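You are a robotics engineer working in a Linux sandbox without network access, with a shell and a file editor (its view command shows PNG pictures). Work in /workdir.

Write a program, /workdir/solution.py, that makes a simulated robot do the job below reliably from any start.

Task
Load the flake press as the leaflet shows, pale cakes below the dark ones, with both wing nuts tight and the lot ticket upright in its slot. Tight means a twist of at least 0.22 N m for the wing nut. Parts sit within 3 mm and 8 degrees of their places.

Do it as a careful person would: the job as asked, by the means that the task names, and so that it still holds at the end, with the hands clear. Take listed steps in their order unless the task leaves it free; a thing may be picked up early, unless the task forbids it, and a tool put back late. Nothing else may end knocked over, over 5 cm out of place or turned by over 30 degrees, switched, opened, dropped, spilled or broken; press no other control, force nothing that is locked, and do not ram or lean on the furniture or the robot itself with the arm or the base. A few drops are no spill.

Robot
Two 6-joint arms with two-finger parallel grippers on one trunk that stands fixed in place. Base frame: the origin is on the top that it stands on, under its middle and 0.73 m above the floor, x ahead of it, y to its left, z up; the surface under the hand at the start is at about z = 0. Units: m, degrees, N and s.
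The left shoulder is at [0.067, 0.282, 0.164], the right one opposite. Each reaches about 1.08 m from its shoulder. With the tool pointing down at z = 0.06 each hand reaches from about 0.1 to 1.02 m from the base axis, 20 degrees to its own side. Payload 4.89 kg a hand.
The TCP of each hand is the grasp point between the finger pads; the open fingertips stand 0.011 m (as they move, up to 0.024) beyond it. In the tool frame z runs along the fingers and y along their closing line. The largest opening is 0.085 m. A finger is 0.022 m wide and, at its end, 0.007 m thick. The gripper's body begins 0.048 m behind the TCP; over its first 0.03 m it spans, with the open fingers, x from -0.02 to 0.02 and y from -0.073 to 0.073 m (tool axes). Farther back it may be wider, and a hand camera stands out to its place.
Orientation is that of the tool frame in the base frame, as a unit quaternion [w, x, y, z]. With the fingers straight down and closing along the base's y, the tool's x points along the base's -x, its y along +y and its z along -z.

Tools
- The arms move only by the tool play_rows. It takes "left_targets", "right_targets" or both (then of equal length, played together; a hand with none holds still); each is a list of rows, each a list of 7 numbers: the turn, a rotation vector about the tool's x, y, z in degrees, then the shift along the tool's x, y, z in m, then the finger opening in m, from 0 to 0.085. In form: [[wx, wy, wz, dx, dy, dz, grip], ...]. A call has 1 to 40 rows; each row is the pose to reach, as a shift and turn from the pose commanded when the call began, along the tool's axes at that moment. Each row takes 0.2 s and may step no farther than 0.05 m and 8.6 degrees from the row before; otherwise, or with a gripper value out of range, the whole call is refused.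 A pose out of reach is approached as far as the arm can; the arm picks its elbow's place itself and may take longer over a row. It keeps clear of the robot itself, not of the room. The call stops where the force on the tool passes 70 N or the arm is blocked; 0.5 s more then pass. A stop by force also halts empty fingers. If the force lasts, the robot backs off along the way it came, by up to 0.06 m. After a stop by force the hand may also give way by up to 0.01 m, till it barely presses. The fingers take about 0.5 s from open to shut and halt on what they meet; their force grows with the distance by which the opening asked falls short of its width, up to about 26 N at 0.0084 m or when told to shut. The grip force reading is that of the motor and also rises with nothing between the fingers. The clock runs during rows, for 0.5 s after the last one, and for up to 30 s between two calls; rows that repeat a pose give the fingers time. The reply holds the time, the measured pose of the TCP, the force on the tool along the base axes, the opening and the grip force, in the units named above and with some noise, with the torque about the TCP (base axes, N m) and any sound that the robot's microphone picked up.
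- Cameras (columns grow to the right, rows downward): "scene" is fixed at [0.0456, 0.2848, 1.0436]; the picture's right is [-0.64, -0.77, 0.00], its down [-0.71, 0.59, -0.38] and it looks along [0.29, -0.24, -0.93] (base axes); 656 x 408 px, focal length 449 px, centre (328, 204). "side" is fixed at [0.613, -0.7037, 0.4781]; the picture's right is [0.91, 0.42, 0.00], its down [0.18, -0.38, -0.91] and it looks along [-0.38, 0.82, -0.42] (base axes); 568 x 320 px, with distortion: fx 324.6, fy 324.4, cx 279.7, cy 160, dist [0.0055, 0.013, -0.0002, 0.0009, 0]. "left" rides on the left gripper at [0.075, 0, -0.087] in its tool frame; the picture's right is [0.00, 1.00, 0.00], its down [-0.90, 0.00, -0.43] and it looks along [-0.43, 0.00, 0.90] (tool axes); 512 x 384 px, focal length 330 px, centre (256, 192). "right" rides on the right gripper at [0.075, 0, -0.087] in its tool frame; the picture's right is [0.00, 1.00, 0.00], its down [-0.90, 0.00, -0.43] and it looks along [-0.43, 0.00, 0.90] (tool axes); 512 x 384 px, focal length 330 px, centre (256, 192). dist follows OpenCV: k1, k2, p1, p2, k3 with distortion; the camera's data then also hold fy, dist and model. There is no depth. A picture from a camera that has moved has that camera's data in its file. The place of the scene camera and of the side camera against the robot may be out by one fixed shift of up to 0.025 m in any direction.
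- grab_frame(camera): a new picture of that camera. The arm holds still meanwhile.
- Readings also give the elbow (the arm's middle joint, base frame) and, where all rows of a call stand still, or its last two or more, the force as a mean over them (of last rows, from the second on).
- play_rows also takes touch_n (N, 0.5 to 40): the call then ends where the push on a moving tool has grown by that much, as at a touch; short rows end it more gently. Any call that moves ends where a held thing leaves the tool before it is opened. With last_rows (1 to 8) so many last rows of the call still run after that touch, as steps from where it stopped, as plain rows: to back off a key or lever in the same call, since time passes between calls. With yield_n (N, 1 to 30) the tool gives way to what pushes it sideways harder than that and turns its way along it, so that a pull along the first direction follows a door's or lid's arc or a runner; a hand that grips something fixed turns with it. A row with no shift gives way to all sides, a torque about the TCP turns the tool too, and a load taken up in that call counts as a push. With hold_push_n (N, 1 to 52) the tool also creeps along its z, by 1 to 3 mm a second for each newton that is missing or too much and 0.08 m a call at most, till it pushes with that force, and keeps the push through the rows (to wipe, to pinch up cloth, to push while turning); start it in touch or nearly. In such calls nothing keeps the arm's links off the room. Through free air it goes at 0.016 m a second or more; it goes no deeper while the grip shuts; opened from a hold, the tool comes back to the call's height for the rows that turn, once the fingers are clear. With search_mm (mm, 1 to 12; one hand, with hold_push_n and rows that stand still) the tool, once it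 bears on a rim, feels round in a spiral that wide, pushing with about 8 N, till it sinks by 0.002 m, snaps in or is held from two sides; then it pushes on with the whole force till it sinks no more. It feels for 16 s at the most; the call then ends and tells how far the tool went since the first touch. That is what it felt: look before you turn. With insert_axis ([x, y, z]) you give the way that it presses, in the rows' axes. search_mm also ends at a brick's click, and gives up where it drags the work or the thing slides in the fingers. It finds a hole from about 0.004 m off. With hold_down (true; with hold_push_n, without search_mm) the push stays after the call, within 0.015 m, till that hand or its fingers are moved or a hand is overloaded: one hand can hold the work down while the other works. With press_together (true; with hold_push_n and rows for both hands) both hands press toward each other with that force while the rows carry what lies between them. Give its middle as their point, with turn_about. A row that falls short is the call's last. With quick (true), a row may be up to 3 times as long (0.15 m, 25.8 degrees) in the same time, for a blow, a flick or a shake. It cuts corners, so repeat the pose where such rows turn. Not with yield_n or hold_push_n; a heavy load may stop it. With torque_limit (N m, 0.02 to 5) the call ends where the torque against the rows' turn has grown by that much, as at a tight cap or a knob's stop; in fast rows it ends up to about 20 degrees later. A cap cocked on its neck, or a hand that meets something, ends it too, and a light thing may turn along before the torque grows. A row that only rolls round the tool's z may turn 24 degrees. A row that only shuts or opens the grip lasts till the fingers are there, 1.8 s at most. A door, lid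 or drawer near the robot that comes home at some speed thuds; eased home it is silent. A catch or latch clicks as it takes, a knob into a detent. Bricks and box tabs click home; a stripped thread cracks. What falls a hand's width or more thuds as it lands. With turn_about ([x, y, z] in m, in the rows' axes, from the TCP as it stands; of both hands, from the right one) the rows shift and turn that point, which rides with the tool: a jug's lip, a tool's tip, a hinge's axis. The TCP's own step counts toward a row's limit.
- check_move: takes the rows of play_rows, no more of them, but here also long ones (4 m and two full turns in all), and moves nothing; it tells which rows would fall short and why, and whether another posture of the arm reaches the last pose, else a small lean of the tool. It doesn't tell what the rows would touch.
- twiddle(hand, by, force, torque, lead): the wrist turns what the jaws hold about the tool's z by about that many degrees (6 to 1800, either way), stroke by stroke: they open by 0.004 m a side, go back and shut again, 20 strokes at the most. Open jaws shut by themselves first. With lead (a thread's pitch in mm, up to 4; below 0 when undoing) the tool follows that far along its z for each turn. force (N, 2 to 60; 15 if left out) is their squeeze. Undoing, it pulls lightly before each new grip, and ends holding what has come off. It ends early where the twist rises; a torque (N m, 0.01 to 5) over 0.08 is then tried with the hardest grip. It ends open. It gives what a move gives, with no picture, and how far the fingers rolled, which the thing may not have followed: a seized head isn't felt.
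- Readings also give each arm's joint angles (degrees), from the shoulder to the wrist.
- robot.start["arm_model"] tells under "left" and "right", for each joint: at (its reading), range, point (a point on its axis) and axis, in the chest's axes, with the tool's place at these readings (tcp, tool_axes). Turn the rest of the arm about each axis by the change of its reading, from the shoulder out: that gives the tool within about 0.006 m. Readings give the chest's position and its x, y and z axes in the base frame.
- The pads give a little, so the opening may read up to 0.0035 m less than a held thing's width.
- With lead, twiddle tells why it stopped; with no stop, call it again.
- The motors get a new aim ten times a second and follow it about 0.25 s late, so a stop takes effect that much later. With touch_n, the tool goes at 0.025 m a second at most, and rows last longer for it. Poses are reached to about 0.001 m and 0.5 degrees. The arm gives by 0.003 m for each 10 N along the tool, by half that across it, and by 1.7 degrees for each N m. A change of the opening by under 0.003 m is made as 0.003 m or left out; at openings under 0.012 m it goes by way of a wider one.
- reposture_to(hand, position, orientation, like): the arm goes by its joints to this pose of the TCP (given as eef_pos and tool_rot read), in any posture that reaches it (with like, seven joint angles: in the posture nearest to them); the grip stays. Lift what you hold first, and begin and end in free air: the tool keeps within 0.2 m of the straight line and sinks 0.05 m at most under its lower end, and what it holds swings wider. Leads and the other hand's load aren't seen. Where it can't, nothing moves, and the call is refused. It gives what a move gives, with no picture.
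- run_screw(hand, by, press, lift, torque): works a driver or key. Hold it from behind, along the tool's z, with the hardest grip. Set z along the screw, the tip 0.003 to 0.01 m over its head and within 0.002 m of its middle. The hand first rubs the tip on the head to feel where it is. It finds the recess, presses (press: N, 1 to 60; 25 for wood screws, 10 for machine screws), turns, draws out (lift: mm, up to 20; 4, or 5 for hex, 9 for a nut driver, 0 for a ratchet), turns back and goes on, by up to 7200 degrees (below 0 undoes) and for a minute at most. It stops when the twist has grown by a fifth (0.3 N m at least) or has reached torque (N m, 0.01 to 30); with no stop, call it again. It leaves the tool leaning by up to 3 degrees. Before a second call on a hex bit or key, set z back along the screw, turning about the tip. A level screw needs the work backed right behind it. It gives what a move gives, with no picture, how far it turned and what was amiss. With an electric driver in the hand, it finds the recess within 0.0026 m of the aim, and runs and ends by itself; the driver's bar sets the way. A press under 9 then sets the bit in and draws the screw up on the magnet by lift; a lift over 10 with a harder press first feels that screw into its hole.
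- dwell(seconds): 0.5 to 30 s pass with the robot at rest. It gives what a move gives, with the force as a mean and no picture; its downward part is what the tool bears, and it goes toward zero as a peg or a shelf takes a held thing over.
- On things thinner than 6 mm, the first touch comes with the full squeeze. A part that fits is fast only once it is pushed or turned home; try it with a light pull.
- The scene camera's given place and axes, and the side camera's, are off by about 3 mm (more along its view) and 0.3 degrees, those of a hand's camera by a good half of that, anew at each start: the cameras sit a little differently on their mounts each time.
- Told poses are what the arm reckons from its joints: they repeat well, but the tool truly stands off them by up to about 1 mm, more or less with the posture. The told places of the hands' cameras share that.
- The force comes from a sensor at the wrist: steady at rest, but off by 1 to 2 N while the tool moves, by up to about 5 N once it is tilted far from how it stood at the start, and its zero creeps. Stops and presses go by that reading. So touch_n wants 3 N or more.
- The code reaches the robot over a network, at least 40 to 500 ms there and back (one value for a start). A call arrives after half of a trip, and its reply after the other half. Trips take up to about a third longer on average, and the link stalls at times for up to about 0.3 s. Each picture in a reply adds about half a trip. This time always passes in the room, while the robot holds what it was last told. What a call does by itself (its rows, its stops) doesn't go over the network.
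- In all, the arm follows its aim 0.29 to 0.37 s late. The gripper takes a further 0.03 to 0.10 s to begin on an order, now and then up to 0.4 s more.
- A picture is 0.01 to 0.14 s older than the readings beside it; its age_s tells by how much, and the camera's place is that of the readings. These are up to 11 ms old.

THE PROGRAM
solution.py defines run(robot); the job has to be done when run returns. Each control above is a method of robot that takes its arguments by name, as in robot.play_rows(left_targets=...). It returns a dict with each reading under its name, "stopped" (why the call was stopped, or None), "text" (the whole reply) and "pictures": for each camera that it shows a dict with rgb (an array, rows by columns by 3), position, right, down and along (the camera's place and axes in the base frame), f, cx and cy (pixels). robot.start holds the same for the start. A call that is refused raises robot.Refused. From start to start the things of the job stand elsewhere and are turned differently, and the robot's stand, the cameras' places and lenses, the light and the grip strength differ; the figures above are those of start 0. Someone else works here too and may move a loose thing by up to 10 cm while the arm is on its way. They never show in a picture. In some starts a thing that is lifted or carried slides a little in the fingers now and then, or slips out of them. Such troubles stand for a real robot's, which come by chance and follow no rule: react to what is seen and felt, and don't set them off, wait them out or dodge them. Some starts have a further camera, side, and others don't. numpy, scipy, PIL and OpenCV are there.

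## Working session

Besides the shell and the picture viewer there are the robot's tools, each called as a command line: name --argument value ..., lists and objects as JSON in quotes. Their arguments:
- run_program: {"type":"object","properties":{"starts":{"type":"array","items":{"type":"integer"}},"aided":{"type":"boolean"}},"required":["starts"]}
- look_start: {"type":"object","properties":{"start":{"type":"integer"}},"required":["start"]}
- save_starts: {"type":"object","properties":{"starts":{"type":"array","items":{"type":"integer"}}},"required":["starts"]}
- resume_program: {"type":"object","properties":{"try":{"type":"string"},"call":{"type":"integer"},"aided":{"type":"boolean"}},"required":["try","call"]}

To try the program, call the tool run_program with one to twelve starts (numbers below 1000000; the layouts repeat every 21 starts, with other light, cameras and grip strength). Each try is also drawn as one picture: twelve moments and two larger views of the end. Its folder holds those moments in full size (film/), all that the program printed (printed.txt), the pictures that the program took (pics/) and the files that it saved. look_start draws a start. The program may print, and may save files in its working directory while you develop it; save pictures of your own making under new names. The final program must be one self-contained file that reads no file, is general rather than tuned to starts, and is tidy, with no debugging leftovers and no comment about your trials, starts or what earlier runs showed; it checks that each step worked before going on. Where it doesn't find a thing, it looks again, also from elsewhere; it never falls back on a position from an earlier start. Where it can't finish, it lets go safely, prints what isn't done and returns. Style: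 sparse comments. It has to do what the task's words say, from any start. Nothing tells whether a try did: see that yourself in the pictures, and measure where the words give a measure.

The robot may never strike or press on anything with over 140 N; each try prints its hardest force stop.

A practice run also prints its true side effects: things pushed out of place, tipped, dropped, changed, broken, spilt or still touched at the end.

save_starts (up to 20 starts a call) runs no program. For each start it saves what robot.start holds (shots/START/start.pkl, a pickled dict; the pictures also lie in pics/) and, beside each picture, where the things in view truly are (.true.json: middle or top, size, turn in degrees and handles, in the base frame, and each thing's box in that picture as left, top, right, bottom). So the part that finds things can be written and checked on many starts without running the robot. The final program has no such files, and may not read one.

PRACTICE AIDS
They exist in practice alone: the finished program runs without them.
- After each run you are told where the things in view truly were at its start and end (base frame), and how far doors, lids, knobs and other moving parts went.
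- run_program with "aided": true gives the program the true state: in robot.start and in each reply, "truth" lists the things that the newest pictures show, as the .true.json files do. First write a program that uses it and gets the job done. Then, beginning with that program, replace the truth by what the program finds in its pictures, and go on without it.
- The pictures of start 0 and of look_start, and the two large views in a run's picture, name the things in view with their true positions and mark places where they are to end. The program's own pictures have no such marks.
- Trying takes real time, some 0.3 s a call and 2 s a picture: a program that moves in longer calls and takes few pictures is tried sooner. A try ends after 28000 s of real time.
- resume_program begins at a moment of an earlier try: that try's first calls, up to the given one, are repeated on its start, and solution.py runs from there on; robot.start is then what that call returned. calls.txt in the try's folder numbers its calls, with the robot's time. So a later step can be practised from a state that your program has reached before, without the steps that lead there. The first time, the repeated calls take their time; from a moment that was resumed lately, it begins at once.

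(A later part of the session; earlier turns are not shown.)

```bash
cd /workdir/dev && ls -la && cat a_geom.py b_hand.py
```

```text
total 108
drwxr-xr-x 2 agent agent  4096 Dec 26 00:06 .
drwxr-xr-x 7 agent agent  4096 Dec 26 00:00 ..
-rw-r--r-- 1 agent agent  6338 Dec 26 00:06 a_geom.py
-rw-r--r-- 1 agent agent 10594 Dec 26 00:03 b_hand.py
-rw-r--r-- 1 agent agent  2003 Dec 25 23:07 base0.py
-rw-r--r-- 1 agent agent  7150 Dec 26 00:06 c_find.py
-rw-r--r-- 1 agent agent 10100 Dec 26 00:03 c_see.py
-rw-r--r-- 1 agent agent  2803 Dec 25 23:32 collect.py
-rw-r--r-- 1 agent agent   668 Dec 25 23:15 crop.py
-rw-r--r-- 1 agent agent  5329 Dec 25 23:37 d_plan.py
-rw-r--r-- 1 agent agent  2048 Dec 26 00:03 ds.py
-rw-r--r-- 1 agent agent  2202 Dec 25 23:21 fitreach.py
-rw-r--r-- 1 agent agent  1264 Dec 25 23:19 kin.py
-rw-r--r-- 1 agent agent  3897 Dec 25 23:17 meas.py
-rw-r--r-- 1 agent agent   695 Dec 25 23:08 mont.py
-rw-r--r-- 1 agent agent  1106 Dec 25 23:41 x_common.py
-rw-r--r-- 1 agent agent  3012 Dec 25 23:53 x_nut.py
-rw-r--r-- 1 agent agent  4634 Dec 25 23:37 x_phys.py
-rw-r--r-- 1 agent agent   751 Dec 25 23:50 x_t.py
"""Load the flake press: cakes, plates, followers, yoke, springs, wing nuts and the lot ticket."""
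import itertools
from collections import namedtuple
from functools import lru_cache

import cv2
import numpy as np
from numpy.linalg import inv, norm
from scipy.spatial import ConvexHull
from scipy.spatial.transform import Rotation

MM = 0.001
X, Y, Z = np.eye(3)


class Trouble(Exception):
    pass


# ---------------------------------------------------------------- poses

def pose(p=(0, 0, 0), R=np.eye(3)):
    T = np.eye(4)
    T[:3, :3], T[:3, 3] = R, p
    return T


def shift(x=0, y=0, z=0):
    return pose((x, y, z))


def turn(axis, degrees):
    return pose(R=Rotation.from_rotvec(np.radians(degrees) * axis).as_matrix())


def twist(v):
    return pose(v[:3], Rotation.from_rotvec(v[3:]).as_matrix())


def untwist(T):
    return np.concatenate([T[:3, 3], Rotation.from_matrix(T[:3, :3]).as_rotvec()])


def carry(T, points):
    return np.asarray(points) @ T[:3, :3].T + T[:3, 3]


def unit(v):
    return v / max(norm(v), 1e-12)


def angle(a, b):
    return np.degrees(np.arccos(np.clip(unit(a) @ unit(b), -1, 1)))


def heading(v):
    return np.degrees(np.arctan2(v[1], v[0]))


def wrap(degrees):
    return (degrees + 180) % 360 - 180


def swing(a, b):
    return unit(np.cross(a, b)) * angle(a, b)


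def apart(A, B):
    return norm(A[:3, 3] - B[:3, 3])


def turned(A, B):
    return np.degrees(np.arccos(np.clip((np.trace(A[:3, :3].T @ B[:3, :3]) - 1) / 2, -1, 1)))


DOWN = turn(Y, 180)


def pointing(p, yaw, pitch=0):
    return pose(p) @ turn(Z, yaw) @ DOWN @ turn(Y, pitch)


def segment_distance(points, a, b):
    t = np.clip((points - a) @ (b - a) / ((b - a) @ (b - a)), 0, 1)
    return norm(points - a - t[:, None] * (b - a), axis=1).min()


# ---------------------------------------------------------------- shapes, drawn in mm

def box(xs, ys, zs):
    return np.array(list(itertools.product(xs, ys, zs)), float)


def brick(x, y, z):
    return box((-x / 2, x / 2), (-y / 2, y / 2), (-z / 2, z / 2))


def circle(radius, z, x=0):
    a = np.linspace(0, 2 * np.pi, 24, endpoint=False)
    return np.column_stack([x + radius * np.cos(a), radius * np.sin(a), np.full(24, z)])


def cylinder(radius, z0, z1, x=0):
    return np.vstack([circle(radius, z0, x), circle(radius, z1, x)])


class Shape:
    """A union of convex solids, with the outlines of its holes as (polygon, face normal)."""

    def __init__(self, solids, holes=(), step=2.0):
        self.solids = [s * MM for s in solids]
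        self.corners = np.vstack(self.solids)
        self.size = np.ptp(self.corners, axis=0)
        self.faces, edges, skin = [], [], []
        for solid in self.solids:
            hull = ConvexHull(solid)
            self.faces.append(np.unique(hull.equations.round(6), axis=0))
            for i, corners in enumerate(hull.simplices):
                a, b, c = solid[corners]
                count = int(max(norm(b - a), norm(c - a)) / (3 * MM)) + 2
                u, v = np.mgrid[0:1:count * 1j, 0:1:count * 1j].reshape(2, -1, 1)
                skin.append((a + u * (b - a) + v * (c - a))[(u + v <= 1.001)[:, 0]])
                for k, j in enumerate(hull.neighbors[i]):
                    n, m = hull.equations[i, :3], hull.equations[j, :3]
                    if i < j and n @ m < 0.9999:
                        edges.append((*solid[np.delete(corners, k)], n, m))
        for outline, normal in holes:
            edges += [(a * MM, b * MM, normal, normal) for a, b in zip(outline, np.roll(outline, 1, axis=0))]
        skin = np.vstack(skin)
        self.skin = skin[np.unique((skin / (3 * MM)).round(), axis=0, return_index=True)[1]]
        samples = []
        for a, b, n, m in edges:
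            count = max(1, round(norm(b - a) / (step * MM)))
            samples += [(a + (b - a) * (k + 0.5) / count, unit(b - a), n, m) for k in range(count)]
        self.points, self.tangents, self.left, self.right = np.array(samples).transpose(1, 0, 2)
        fold = (self.left * self.right).sum(1)
        self.crisp = (fold < 0.8) | (fold > 0.99999)

    def hides(self, points, eye):
        hidden = np.zeros(len(points), bool)
        for faces in self.faces:
            depth = points @ faces[:, :3].T + faces[:, 3] + 0.15 * MM
            rate = (eye - points) @ faces[:, :3].T
            with np.errstate(divide='ignore', invalid='ignore'):
                t = -depth / rate
            hidden |= np.where(rate < 0, t, 0).max(1).clip(0) < np.where(rate >= 0, t, 1).min(1).clip(None, 1)
        return hidden


BED_TOP, GUIDE_TOP, STUD_TOP, SLOT_TOP, BOARD_TOP = 18, 63, 131, 30, 11
POCKET_X, STUD_X, SLOT_Y = 36.2, 89.2, -37.6


def press_solids():
    solids = [box((-104.2, 104.2), (-44.6, 44.6), (0, BED_TOP)),
              box((-18.7, 18.7), (SLOT_Y - 5.3, SLOT_Y + 5.3), (BED_TOP, SLOT_TOP))]
    section = ((27.3, BED_TOP), (29.8, BED_TOP), (29.8, GUIDE_TOP), (29.4, GUIDE_TOP), (27.3, GUIDE_TOP - 6))
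    wall = np.array([(across, along, z) for across, z in section for along in (15, 29.8)])
    for end in (-1, 1):
        solids.append(np.vstack([cylinder(4, BED_TOP, STUD_TOP - 2, end * STUD_X), circle(3, STUD_TOP, end * STUD_X)]))
        for sx, sy, order in itertools.product((-1, 1), (-1, 1), ([0, 1, 2], [1, 0, 2])):
            solids.append(wall[:, order] * (sx, sy, 1) + (end * POCKET_X, 0, 0))
    return solids


def nut_solids():
    outline = ((8, 2.7), (17.2, 7.7), (20, 16.3), (17.1, 21), (11.1, 20.2), (7.6, 10))
    wing = np.array([(x, y, z - 10.5) for x, z in outline for y in (-1.9, 1.9)])
    return [cylinder(9, -10.5, -0.5), wing, wing * (-1, 1, 1)]


CAKE = Shape([brick(50, 50, 16)])
SHAPES = {
    'pale cake': CAKE,
    'dark cake': CAKE,
    'parting plate': Shape([brick(50, 50, 5)]),
    'follower block': Shape([brick(50, 50, 28)]),
    'yoke bar': Shape([brick(208, 28, 12)],
                      [(circle(4.9, 6 * s, STUD_X * end), Z * s) for s in (-1, 1) for end in (-1, 1)], step=3),
    'die spring': Shape([cylinder(9, -13, 13)], [(circle(5, 13 * s), Z * s) for s in (-1, 1)]),
    'wing nut': Shape(nut_solids(), [(circle(4, -0.5), Z), (circle(4, -10.5), -Z)], step=1.5),
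    'lot ticket': Shape([brick(30, 4, 50)]),
}
PRESS = Shape(press_solids(), [(box((-16.5, 16.5), (SLOT_Y - 3.2, SLOT_Y + 3.2), [SLOT_TOP])[[0, 1, 3, 2]], Z)], step=4)


# ---------------------------------------------------------------- the arms

OPEN = 0.085
CAMERA = shift(0.075, 0, -0.087) @ turn(Y, -25.5) @ turn(Z, 90)


def fingertip(gap):
    return np.sqrt(0.0575 ** 2 - (gap / 2 - 0.0055) ** 2) - 0.033


@lru_cache(None)
def hand_boxes(gap_mm):
    """The gripper in its tool frame as boxes (low corner, high corner); the pads come first."""
    h, tip = gap_mm / 2, fingertip(gap_mm * MM) / MM
    wide = 63 + 0.26 * h
    finger = [(11, h, h + 7.5, tip - 38, tip), (8, h + 7, h + 13.5, tip - 40, tip - 6),
              (14.5, h - 1, h + 33, tip - 60, tip - 39), (19, h / 2, (h + 33 + wide) / 2 + 4, tip - 78, tip - 60)]
    boxes = [((-w, min(s * a, s * b), z0), (w, max(s * a, s * b), z1)) for w, a, b, z0, z1 in finger for s in (-1, 1)]
    boxes += [((-20, -wide, -100), (20, wide, tip - 78)), ((-38, -38, -200), (38, 38, -100)),
              ((-56, -18, -122), (-35, 18, -84)), ((37, -8, -128), (70, 8, -103)),
              ((62, -16, -119), (70, 16, -90)), ((70, -16, -119), (101, 16, -81))]
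    return np.array(boxes) * MM


def hand_corners(gap):
    boxes = hand_boxes(round(gap / MM))
    picks = np.array(list(itertools.product((0, 1), repeat=3)))
    return boxes[:, picks, np.arange(3)]


def box_distance(points, boxes):
    beyond = np.abs(points[:, None] - boxes.mean(1)) - np.ptp(boxes, axis=1) / 2
    return (norm(beyond.clip(0), axis=2) + beyond.max(2).clip(None, 0)).min(1)


class Hand:
    def __init__(self, robot, side):
        self.robot, self.side = robot, side
        self.sign = 1 if side == 'left' else -1
        self.shoulder = np.add(robot.start['arm_model'][side]['point'][0], robot.start['chest position'])
        self.home = pointing((0.45, 0.45 * self.sign, 0.36), 0)
        self.mount = np.eye(4)
        self.cast = None
        self.load = None
        self.read(robot.start)
        self.aim = self.T
        self.grip = min(self.gap, OPEN)

    def read(self, reply):
        w, *xyz = reply[self.side + '_tool_rot']
        self.T = pose(reply[self.side + '_eef_pos'], Rotation.from_quat([*xyz, w]).as_matrix())
        self.gap = reply[self.side + '_finger_gap']
        self.force = np.array(reply[self.side + '_ft_force'])
        self.torque = np.array(reply[self.side + '_wrist_torque'])
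        self.reply = reply

    def posture(self, T):
        """For a tool pose: the room left to the robot's own body, the wrist's roll, and the wrist's links."""
        wrist = carry(T, -0.242 * Z)
        away = wrist - self.shoulder
        if norm(away[:2]) < 0.15:
            return -1, 0, None
        bearing = np.arctan2(away[1], away[0]) + self.sign * np.arcsin(0.1337 / norm(away[:2]))
        out = np.array([np.cos(bearing), np.sin(bearing), 0])
        across = np.cross(Z, out)
        link = unit(np.cross(T[:3, 2], across))
        knuckle = wrist - 0.0997 * link
        u, h = (knuckle - self.shoulder) @ out, knuckle[2] - self.shoulder[2]
        cosine = (u * u + h * h - 0.4265 ** 2 - 0.392 ** 2) / (2 * 0.4265 * 0.392)
        if not -0.928 < cosine < 0.97 or abs(T[:3, 2] @ across) > 0.94:
            return -1, 0, None
        bend = np.arccos(cosine)
        lift = np.arctan2(u, h) - np.arctan2(0.392 * np.sin(bend), 0.4265 + 0.392 * cosine)
        roll = np.degrees(np.arctan2(-T[:3, 1] @ link, -T[:3, 0] @ link))
        if abs(roll) > 173 or np.degrees(lift + bend + np.arctan2(link[2], link @ out)) > 265:
            return -1, roll, None
        joint = self.shoulder - self.sign * 0.138 * across
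        elbow = joint + 0.4265 * (np.sin(lift) * out + np.cos(lift) * Z)
        rim = carry(T, [(0, s * y, z) for s in (-1, 1) for y, z in ((0.045, 0.01), (0.065, -0.04), (0.065, -0.09))]
                    + [(0.085, 0, -0.095), (-0.05, 0, -0.1)])
        axis = carry(T, np.linspace(-0.06, -0.242, 5)[:, None] * Z)
        reach = np.vstack([np.linspace(joint, elbow, 6), np.linspace(elbow + self.sign * 0.13 * across, knuckle, 6)])
        room = min(segment_distance(rim, self.shoulder * (1, 1, 0), self.shoulder) - 0.11,
                   segment_distance(rim, self.shoulder, joint) - 0.1,
                   segment_distance(rim, joint, elbow) - 0.1,
                   segment_distance(axis, self.shoulder, joint) - 0.135,
                   segment_distance(axis, joint, elbow) - 0.135,
                   segment_distance(reach[:7], 0 * Z, Z) - 0.155,
                   segment_distance(np.vstack([reach, axis]), 0 * Z, Z) - 0.12,
                   segment_distance(rim, 0 * Z, 0.08 * Z) - 0.1,
                   segment_distance(rim, 0 * Z, Z) - 0.07)
        return room, roll, ((carry(T, -0.19 * Z), wrist), (wrist, knuckle), (knuckle, reach[-3]))

    def room(self, T, obstacles, gap=None, load=None):
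        """How far the arm, the hand and what it holds stay from all else, less the margins."""
        room, _, links = self.posture(T)
        if room < 0:
            return room
        gap = self.gap if gap is None else gap
        points, margins = obstacles.points, obstacles.margins
        corners = carry(T, hand_corners(gap)).reshape(-1, 3)
        room = min(0.02, (corners[:, 2] - obstacles.floor(corners)).min() - 0.8 * MM)
        for a, b in links:
            room = min(room, min(a[2], b[2]) - 0.075)
            tall = points[points[:, 2] > min(a[2], b[2]) - 0.095][::3]
            if len(tall):
                room = min(room, segment_distance(tall, a, b) - 0.075)
        local = carry(inv(T), points)
        near = (np.abs(local - (0.022, 0, -0.088)) < (0.1, 0.095, 0.133)).all(1)
        if room > 0 and near.any():
            room = min(room, (box_distance(local[near], hand_boxes(round(gap / MM))) - margins[near]).min())
        if room > 0 and load is not None:
            half = load.shape.size / 2
            local = carry(inv(load.T), local)
            near = (np.abs(local) < half + 0.03).all(1)
            if near.any():
                room = min(room, (box_distance(local[near], np.array([[-half, half]])) - margins[near]).min())
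        return room

    def line(self, A, B, fractions):
        """Poses from A to B, rolling the way that the wrist allows."""
        leans = [swing(-Z, T[:3, 2]) for T in (A, B)]
        yaws = [heading((turn(-lean, 1) @ T)[:3, 1]) - 90 for lean, T in zip(leans, (A, B))]
        change = wrap(yaws[1] - yaws[0])
        if abs(self.posture(B)[1] - self.posture(A)[1] - change) > 180:
            change -= np.copysign(360, change)
        return [pose(A[:3, 3] + t * (B - A)[:3, 3]) @ turn(leans[0] + t * (leans[1] - leans[0]), 1)
                @ pointing((0, 0, 0), yaws[0] + t * change) for t in fractions]

    def leg(self, A, B, stride=0.045, degrees=8.0, ease=False):
        probes = self.line(A, B, np.linspace(0, 1, 5))
        count = max(apart(A, B) / stride, 4 * max(map(turned, probes, probes[1:])) / degrees, 1)
        t = np.linspace(0, 1, int(np.ceil(count * (1.5 if ease else 1))) + 1)[1:]
        return self.line(A, B, t * t * (3 - 2 * t) if ease else t)

    def rows(self, poses):
        rows, last = [], np.zeros(3)
        for T in poses:
            step = untwist(inv(self.aim) @ T)
            spin = np.degrees(step[3:])
            last = min(spin, spin - 360 * unit(spin), key=lambda v: norm(v - last))
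            rows.append([*last.tolist(), *step[:3].tolist(), float(self.grip)])
        return {self.side + '_targets': rows}

    def play(self, poses, **options):
        """Run through these poses; False if a touch or a limit ended the move."""
        while poses:
            count = next((i for i, T in enumerate(poses[:40]) if i and turned(self.aim, T) > 165), 40)
            batch, poses = poses[:count], poses[count:]
            self.read(self.robot.play_rows(**self.rows(batch), **options))
            ended = self.reply['stopped'] or 'out of reach' in self.reply['text']
            trust = 1 if ended or 'hold_push_n' in options or 'yield_n' in options else 0 if poses else 0.25
            self.aim = batch[-1] @ twist(trust * untwist(inv(batch[-1]) @ self.T))
            if ended:
                return False
            if poses and trust:
                poses = self.leg(self.aim, poses[0]) + poses[1:]
        return True

    def move(self, T, stride=0.045, **options):
        return self.play(self.leg(self.aim, T, stride, ease=not options) + [T], **options)

    def set_grip(self, opening):
        self.grip = float(np.clip(opening, 0, OPEN))
        self.play([self.aim] * 2)

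    def route(self, goal, obstacles, then=()):
        """Waypoints to the goal that keep clear of the bench and that the robot can follow."""
        def raised(T, outward):
            p = T[:3, 3] + outward * unit((T[:3, 3] - self.shoulder) * (1, 1, 0))
            return pose((p[0], p[1], max(p[2], 0.19)), T[:3, :3])

        if min(self.posture(T)[0] for T in (goal, *then)) < 0:
            return None
        hub = pointing((0.38, 0.12 * self.sign, 0.27), 0)
        ways = [[]] + [[raised(self.aim, a), raised(goal, b)] for a, b in itertools.product((0, 0.06), repeat=2)]
        ways += [[raised(self.aim, a), hub, raised(goal, a)] for a in (0, 0.06, 0.12)]
        first = self.room(self.T, obstacles, load=self.load)
        refusals = 0
        for way in ways:
            stops = [self.aim] + [T for T in way if min(apart(T, self.aim), apart(T, goal)) > MM] + [goal]
            path = [T for A, B in zip(stops, stops[1:]) for T in self.leg(A, B, 0.02, 10)]
            rolls = [self.posture(T)[1] for T in path]
            if np.abs(np.diff(rolls)).max(initial=0) > 90:
                continue
            wanted = [min(0.015, 0.3 * apart(T, goal), min(first, 0) + 0.3 * apart(T, self.T)) for T in path]
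            if any(self.room(T, obstacles, load=self.load) < least for T, least in zip(path, wanted)):
                continue
            checks = [T for A, B in zip(stops, stops[1:]) for T in self.leg(A, B, 0.12, 40)] + list(then)
            if 'every row is in reach' in self.robot.check_move(**self.rows(checks[:40]))['text']:
                return stops
            refusals += 1
            if refusals == 3:
                break
        return None

    def follow(self, stops):
        path = [T for A, B in zip(stops, stops[1:]) for T in self.leg(A, B, ease=self.load is not None)]
        return self.play(path + [stops[-1]] * 2)

    def go(self, goal, obstacles, then=()):
        stops = self.route(goal, obstacles, then)
        return stops is not None and self.follow(stops)

    def look(self):
        return View(self.robot.grab_frame(camera=self.side)['pictures'][self.side], self)
```

```bash
cd /workdir/dev && cat c_see.py c_find.py
```

```text
# ---------------------------------------------------------------- seeing

COLOURS = {'pale cake': 'yellow', 'wing nut': 'yellow', 'lot ticket': 'yellow', 'dark cake': 'brown', 'yoke bar': 'red',
           'die spring': 'blue', 'parting plate': 'white', 'follower block': 'white', 'press': 'steel'}
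MAT_CHROMA = np.array([-0.2, -0.12])


def ramp(x, zero, one):
    return np.clip((x - zero) / (one - zero), 0, 1)


class Part:
    def __init__(self, kind, T, held=False):
        self.kind, self.T, self.held = kind, T, held
        self.shape = PRESS if kind == 'press' else SHAPES[kind]
        self.colour = COLOURS[kind]
        self.score = 0

    @property
    def upright(self):
        return self.T[2, 2] > 0.85

    def at(self, T):
        return Part(self.kind, T, self.held)


class View:
    def __init__(self, picture, hand):
        self.hand, self.tool = hand, hand.T
        self.told = pose(picture['position'], np.column_stack([picture[k] for k in ('right', 'down', 'along')]))
        self.f, self.centre = picture['f'], np.array([picture['cx'], picture['cy']]) - 0.5
        self.rgb = cv2.GaussianBlur(picture['rgb'].astype(np.float32), (0, 0), 0.7)
        light = np.log(self.rgb + 4)
        self.chroma, self.light = light[..., [0, 2]] - light[..., [1]], light[..., 1]
        self.maps = {}
        self.blind = self.cover(carry(hand.T, hand_corners(hand.gap)[:8]), 7)
        if hand.cast is None:
            u, v = self.chroma[self.blind == 0].T
            green = (u < -0.08) & (v < 0.04) & (v > -0.3)
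            hand.cast = np.array([np.median(u[green]), np.median(v[green])]) - MAT_CHROMA

    @property
    def T(self):
        return self.told @ self.hand.mount

    def project(self, points):
        local = carry(inv(self.T), points)
        return self.f * local[..., :2] / np.maximum(local[..., 2:], 0.01) + self.centre

    def point(self, pixel, z):
        ray = self.T[:3, :3] @ np.append((pixel - self.centre) / self.f, 1)
        return self.T[:3, 3] + ray * (z - self.T[2, 3]) / ray[2]

    def cover(self, solids, grow):
        mask = np.zeros(self.light.shape, np.uint8)
        for solid in solids:
            cv2.fillConvexPoly(mask, cv2.convexHull(self.project(solid).round().astype(np.int32)), 1)
        return cv2.dilate(mask, np.ones((2 * grow + 1,) * 2, np.uint8))

    def sees(self, pixels, held=False):
        size = np.array(self.blind.shape[::-1])
        inside = ((pixels > 1) & (pixels < size - 2)).all(-1)
        col, row = np.moveaxis(pixels.clip(0, size - 1).round().astype(int), -1, 0)
        return inside if held else inside & (self.blind[row, col] == 0)

    def tint(self, colour):
        """How well each pixel matches a colour, from 0 to 1."""
        if colour not in self.maps:
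            u, v = np.moveaxis(self.chroma - self.hand.cast, -1, 0)
            grey = ramp(np.hypot(u - 0.005, 0.75 * (v + 0.02)), 0.16, 0.08)
            self.maps[colour] = {
                'mat': lambda: ramp(u, -0.06, -0.14) * ramp(v, 0.06, -0.02),
                'wood': lambda: ramp(np.hypot(u - 0.16, 0.7 * (v + 0.29)), 0.12, 0.05),
                'yellow': lambda: ramp(v, -0.36, -0.56) * ramp(v + 1.6 * u, 0.08, -0.08),
                'brown': lambda: ramp(u, 0.17, 0.31) * ramp(v + 1.6 * u, -0.08, 0.08) * ramp(v + 0.42 * u, 0.04, -0.04),
                'red': lambda: ramp(u, 0.18, 0.42) * ramp(v + 0.48 * u, -0.04, 0.06),
                'blue': lambda: ramp(v, 0.05, 0.3),
                'white': lambda: grey * ramp(self.light, 4.3, 4.7),
                'steel': lambda: grey * ramp(self.light, 5.2, 4.8),
            }[colour]().astype(np.float32)
        return self.maps[colour]


def sample(image, pixels):
    pixels = pixels.astype(np.float32)
    return cv2.remap(image, pixels[..., 0], pixels[..., 1], cv2.INTER_LINEAR, borderMode=cv2.BORDER_REPLICATE)


def in_sight(part, points, view, others):
    """Which of these points of a part nothing hides from the camera."""
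    world = carry(part.T, points)
    seen = view.sees(view.project(world), part.held)
    if part.kind == 'lot ticket' and part.upright:
        seen &= world[:, 2] > (SLOT_TOP + 1) * MM
    for body in (part, *others):
        if seen.any() and (body is part or near_ray(body, part, view)):
            back = inv(body.T)
            seen[seen] = ~body.shape.hides(carry(back, world[seen]), carry(back, view.T[:3, 3]))
    return seen


def near_ray(body, part, view):
    reach = (norm(body.shape.size) + norm(part.shape.size)) / 2
    return segment_distance(body.T[None, :3, 3], part.T[:3, 3], view.T[:3, 3]) < reach


def contour(part, view, others, creases=False):
    """The part's visible edges: world points, pixels, outward normals, and which of them are on the outline."""
    shape = part.shape
    rays = carry(inv(part.T), view.T[:3, 3]) - shape.points
    left, right = (shape.left * rays).sum(1) > 0, (shape.right * rays).sum(1) > 0
    picks = np.flatnonzero((left != right) | (left & shape.crisp & creases))
    picks = picks[in_sight(part, shape.points[picks], view, others)]
    world = carry(part.T, shape.points[picks])
    pixels, ahead, outside = view.project(carry(part.T, shape.points[picks] + MM * np.array(
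        [np.zeros((len(picks), 3)), shape.tangents[picks], (shape.left + shape.right)[picks]])))
    normals = (ahead - pixels)[:, ::-1] * (1, -1)
    lengths = norm(normals, axis=1)
    normals *= (np.where((normals * (outside - pixels)).sum(1) < 0, -1, 1) / (lengths + 1e-9))[:, None]
    return world, pixels, normals, (left != right)[picks], lengths * norm(world - view.T[:3, 3], axis=1) / (view.f * MM)


def edge_offsets(part, view, pixels, normals, rim, reach):
    """How far along each normal the picture's edge lies, and how clear it is."""
    step = max(0.5, reach / 8)
    ticks = np.arange(-round(reach / step) - 4, round(reach / step) + 5) * step
    lines = pixels[:, None] + ticks[:, None] * normals[:, None]
    tint = sample(view.tint(part.colour), lines)
    total = np.cumsum(tint, axis=1)
    drop = (total[:, 3:-5] - total[:, :-8] - total[:, 7:-1] + total[:, 4:-4]) / 3
    strength = drop.clip(0)
    if reach < FINE:
        rgb = sample(view.rgb, lines)
        slope = norm(rgb[:, 5:-3] - rgb[:, 3:-5], axis=2) / (rgb.mean((1, 2))[:, None] + 30)
        strength = slope * np.where(rim[:, None], 0.15 + strength, 0.4)
    strength = strength * view.sees(lines[:, 4:-4] + 2 * normals[:, None], part.held)
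    ticks = ticks[4:-4]
    best = (strength * (1 - 0.4 * (ticks / reach) ** 2)).argmax(1).clip(1, len(ticks) - 2)
    before, peak, after = np.take_along_axis(slope if reach < FINE else strength, best[:, None] + (-1, 0, 1), 1).T
    nudge = (0.5 * (before - after) / np.minimum(before - 2 * peak + after, -1e-4)).clip(-1, 1)
    clarity = np.take_along_axis(strength, best[:, None], 1)[:, 0]
    return ticks[best] + nudge * step, ramp(clarity, 0.01, 0.12) if reach < FINE else ramp(clarity, 0.15, 0.7)


FINE = 3.5
MOUNT_SPREAD = (2.0, 2.0, 2.5, 0.2, 0.2, 0.2)


def fit(part, views, spread, reaches, others=(), axes=np.eye(3), calibrate=None):
    """Pull a part's edges onto the pictures; spread is the doubt of its pose along and about the axes, in mm and degrees."""
    scale = np.array(([MM] * 3 + [np.pi / 180] * 3) * 2)
    stiffness = 1 / (np.array((*spread, *MOUNT_SPREAD)) * scale) ** 2
    if calibrate is None:
        stiffness[6:] *= 1e12
    frame = pose(part.T[:3, 3], axes)
    start, moved = inv(frame) @ part.T, np.zeros(12)
    for reach in reaches:
        rows, offsets, weights = [np.zeros((0, 12))], [[]], [[]]
        for view in views:
            world, pixels, normals, rim, length = contour(part, view, others, reach < FINE)
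            if len(world) < 4:
                continue
            offset, clarity = edge_offsets(part, view, pixels, normals, rim, reach)
            local = carry(inv(view.T), world)
            pull = np.column_stack([normals, -(normals * local[:, :2]).sum(1) / local[:, 2]]) * view.f / local[:, 2:]
            along = pull @ view.T[:3, :3].T @ axes
            rows.append(np.hstack([along, np.cross((world - part.T[:3, 3]) @ axes, along), -pull, -np.cross(local, pull)]))
            offsets.append(offset)
            weights.append(clarity * length.clip(0, 1))
        J, offsets, weights = np.vstack(rows), np.concatenate(offsets), np.concatenate(weights)
        if calibrate is not None:
            moved[6:] = untwist(calibrate.mount)
        noise, step = max(0.6, 0.3 * reach), np.zeros(12)
        for width in (3 * noise, 1.5 * noise, noise):
            w = 0.25 * weights / noise ** 2 / (1 + ((offsets - J @ step) / width) ** 2)
            step = np.linalg.solve(J.T @ (J * w[:, None]) + np.diag(stiffness), J.T @ (w * offsets) - stiffness * moved)
        moved += step
        part = part.at(frame @ twist(moved[:6]) @ start)
        if calibrate is not None:
            calibrate.mount = twist(moved[6:])
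    part.score = match(part, views, others)
    return part


def match(part, views, others=()):
    """How well the pictures show this part here: its colour within its outline, less that just outside."""
    scores, weights = [0], [0.05]
    for view in views:
        _, pixels, normals, _, length = contour(part, view, others)
        if len(pixels) < 6:
            continue
        skin = part.shape.skin[::max(1, len(part.shape.skin) // 400)]
        inner = view.project(carry(part.T, skin[in_sight(part, skin, view, others)]))
        outer = pixels + 2.5 * normals
        own = view.cover([carry(part.T, s) for s in part.shape.solids], 0)
        free = view.sees(outer, part.held) & (sample(own, outer[None])[0] == 0)
        if len(inner) and free.any():
            tint = view.tint(part.colour)
            lining = np.average(sample(tint, (pixels - 1.5 * normals)[None])[0], weights=length)
            inside = (sample(tint, inner[None]).mean() + lining) / 2
            scores.append(inside - np.average(sample(tint, outer[None, free])[0], weights=length[free]))
            weights.append(len(inner) / len(skin))
    return np.average(scores, weights=weights)


# ---------------------------------------------------------------- finding things

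CELL = 0.003
CHART = np.moveaxis(np.mgrid[0.02:0.75:CELL, -0.75:0.75:CELL], 0, -1)
BOARD_HALF = np.array([0.114, 0.114])
LEAFLET = box((0,), (-0.21, 0.21), (0,)), box((0.193,), (-0.21, 0.21), (0.265,))
LOOSE, FLAT = (15, 15, 10, 12, 12, 25), (15, 15, 0.3, 0.05, 0.05, 25)
SURE = 0.5


def chart(views, colour, z):
    """The bench from above at this height: 1 where it has the colour, -1 where not, 0 where unseen."""
    total, count = 0, 1e-6
    for view in views:
        pixels = view.project(np.dstack([CHART, np.full(CHART.shape[:2], z)]))
        seen = view.sees(pixels)
        total, count = total + seen * (2 * sample(view.tint(colour), pixels) - 1), count + seen
    return (total / count).astype(np.float32)


def find_patch(image, inner, outer, yaws):
    """Where the image is high in the inner rectangle and low in the rest of the outer one: (score, pose)."""
    reach = int(norm(np.abs(outer).max(0)) / CELL) + 1
    cells = np.moveaxis(np.mgrid[-reach:reach + 1, -reach:reach + 1], 0, -1) * CELL
    best = -np.inf, None
    for yaw in yaws:
        local = cells @ turn(Z, yaw)[:2, :2]
        inside, within = (ramp(np.minimum(local - low, high - local).min(2), -CELL / 2, CELL / 2) for low, high in (inner, outer))
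        kernel = inside / inside.sum() - (within - inside) / (within - inside).sum()
        scores = cv2.filter2D(image, -1, kernel, borderType=cv2.BORDER_CONSTANT) / 2
        if scores.max() > best[0]:
            best = scores.max(), shift(*CHART[np.unravel_index(scores.argmax(), scores.shape)]) @ turn(Z, yaw)
    return best


def within(T, half):
    return (np.abs((CHART - T[:2, 3]) @ T[:2, :2]) < half).all(2)


def find_leaflet(views):
    image = chart(views, 'white', 0.004) - chart(views, 'mat', 0)
    score, T = find_patch(image / 2, ((0, -0.21), (0.02, 0.21)), ((-0.02, -0.25), (0.02, 0.25)), range(-20, 21, 2))
    return carry(T, np.vstack(LEAFLET)) if score > 0.35 else None


def find_boards(views):
    image = (chart(views, 'wood', BOARD_TOP * MM) - chart(views, 'mat', BOARD_TOP * MM)) / 2
    boards = []
    for _ in range(2):
        score, T = find_patch(image, (-BOARD_HALF, BOARD_HALF), (-BOARD_HALF - 0.012, BOARD_HALF + 0.012), range(-45, 45))
        if score > 0.35:
            boards.append(T)
            image[within(T, BOARD_HALF)] = -1
    return boards


def find_press(views):
    """The press's pose, but for which of its long sides has the slot."""
    half = PRESS.size[:2] / 2
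    score, T = find_patch(chart(views, 'steel', BED_TOP * MM), (-half, half), (-half - 0.02, half + 0.02), range(0, 180, 3))
    return T if score > 0.25 else None


def slot_darkness(press, views, others):
    line = np.linspace((-12, SLOT_Y, SLOT_TOP + 0.5), (12, SLOT_Y, SLOT_TOP + 0.5), 25) * MM
    light = [sample(view.light, view.project(carry(press.T, line))[None])[0][in_sight(press, line, view, others)]
             - np.median(view.light[view.tint('steel') > 0.5]) for view in views]
    return -np.concatenate([*light, [0]]).mean()


def resting(kind):
    """The turns in which a part may come to lie."""
    if kind == 'wing nut':
        ways = [(np.eye(4), 180), (turn(X, 122), 360)] + [(turn(X, 90) @ turn(Z, roll), 360) for roll in (-22, 22)]
    else:
        ways = [(np.eye(4), {'die spring': 1, 'yoke bar': 180, 'lot ticket': 180}.get(kind, 90)), (turn(X, 90), 180)]
    return [turn(Z, yaw) @ R for R, span in ways for yaw in range(0, span, 10 if kind == 'yoke bar' else 30)]


def right_way_up(part):
    if part.kind != 'wing nut' and part.T[2, 2] < 0:
        part.T = part.T @ turn(X, 180)
    return part


def foot(part):
    return carry(part.T, part.shape.corners)[:, 2].min()


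def recognise(kinds, view, pixels, views, others, floor):
    """The part that best explains what this view shows at one of these pixels."""
    views = [v for v in views if v.sees(v.project(view.point(pixels[0], 0.02)))]
    reach = 8 if view.T[2, 3] > 0.35 else 14
    guesses = []
    for kind, pixel in itertools.product(kinds, pixels):
        ground = floor(view.point(pixel, 0.02)[None])[0]
        tries = [Part(kind, pose(view.point(pixel, ground - foot(Part(kind, R)))) @ R) for R in resting(kind)]
        tries = [fit(part, [view], FLAT, (reach, reach * 0.6), others) for part in tries]
        guesses += sorted(tries, key=lambda part: -part.score)[:7 if kind == 'wing nut' else 3]
    best = max(part.score for part in guesses)
    guesses = [fit(part, views, LOOSE, (reach, reach * 0.7, 5, 4, 3, 2, 2), others) for part in guesses if part.score > best - 0.3]
    guesses = [right_way_up(part) for part in guesses if -0.008 < foot(part) < 0.11]
    return max(guesses, key=lambda part: part.score + 0.02 * part.upright, default=None)


def blobs(view, mask):
    """Patches of a mask that are the size of a part or two: (rank, pixels at their middle, the patch)."""
    count, labels, stats, middles = cv2.connectedComponentsWithStats(mask)
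    hidden = cv2.dilate(np.pad(view.blind, 1, constant_values=1), np.ones((7, 7), np.uint8))[1:-1, 1:-1]
    depth = cv2.distanceTransform(mask, cv2.DIST_L2, 3)
    for i in range(1, count):
        area = stats[i, cv2.CC_STAT_AREA] * (view.T[2, 3] / view.f) ** 2
        if 0.00009 < area < 0.013 and stats[i, cv2.CC_STAT_AREA] > 20:
            patch = labels == i
            thickest = np.array(np.unravel_index((depth * patch).argmax(), mask.shape)[::-1], float)
            yield area - hidden[patch].any(), [middles[i]] + [thickest] * int(norm(thickest - middles[i]) > 8), patch


def find_parts(views, kinds, known, floor):
    """All parts of these kinds that the views show besides the known ones."""
    found = []
    for colour in dict.fromkeys(COLOURS[kind] for kind in kinds):
        masks = [cv2.morphologyEx((view.tint(colour) > 0.5).astype(np.uint8), cv2.MORPH_CLOSE, np.ones((3, 3), np.uint8))
                 * (1 - view.blind) for view in views]
        fresh = [part for part in known if part.colour == colour]
        for _ in range(25):
            for (view, mask), part in itertools.product(zip(views, masks), fresh):
                mask &= 1 - view.cover([carry(part.T, solid) for solid in part.shape.solids], 3)
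            spots = [(*blob, view, mask) for view, mask in zip(views, masks) for blob in blobs(view, mask)
                     if on_bench(view.point(blob[1][0], 0.02))]
            if not spots:
                break
            _, pixels, patch, view, mask = max(spots, key=lambda spot: spot[0])
            part = recognise([k for k in kinds if COLOURS[k] == colour], view, pixels, views, known + found, floor)
            fresh = [part] if part and part.score > SURE and not any(overlap(part, p) for p in known + found) else []
            found += fresh
            if not fresh:
                mask[patch] = 0
    return sorted(found, key=lambda part: -part.score)


def on_bench(point):
    return 0.04 < point[0] < 0.66 and abs(point[1]) < 0.64


def overlap(part, other):
    return other.kind != 'press' and (np.abs(carry(inv(other.T), part.T[:3, 3])) < other.shape.size / 2).all()
```

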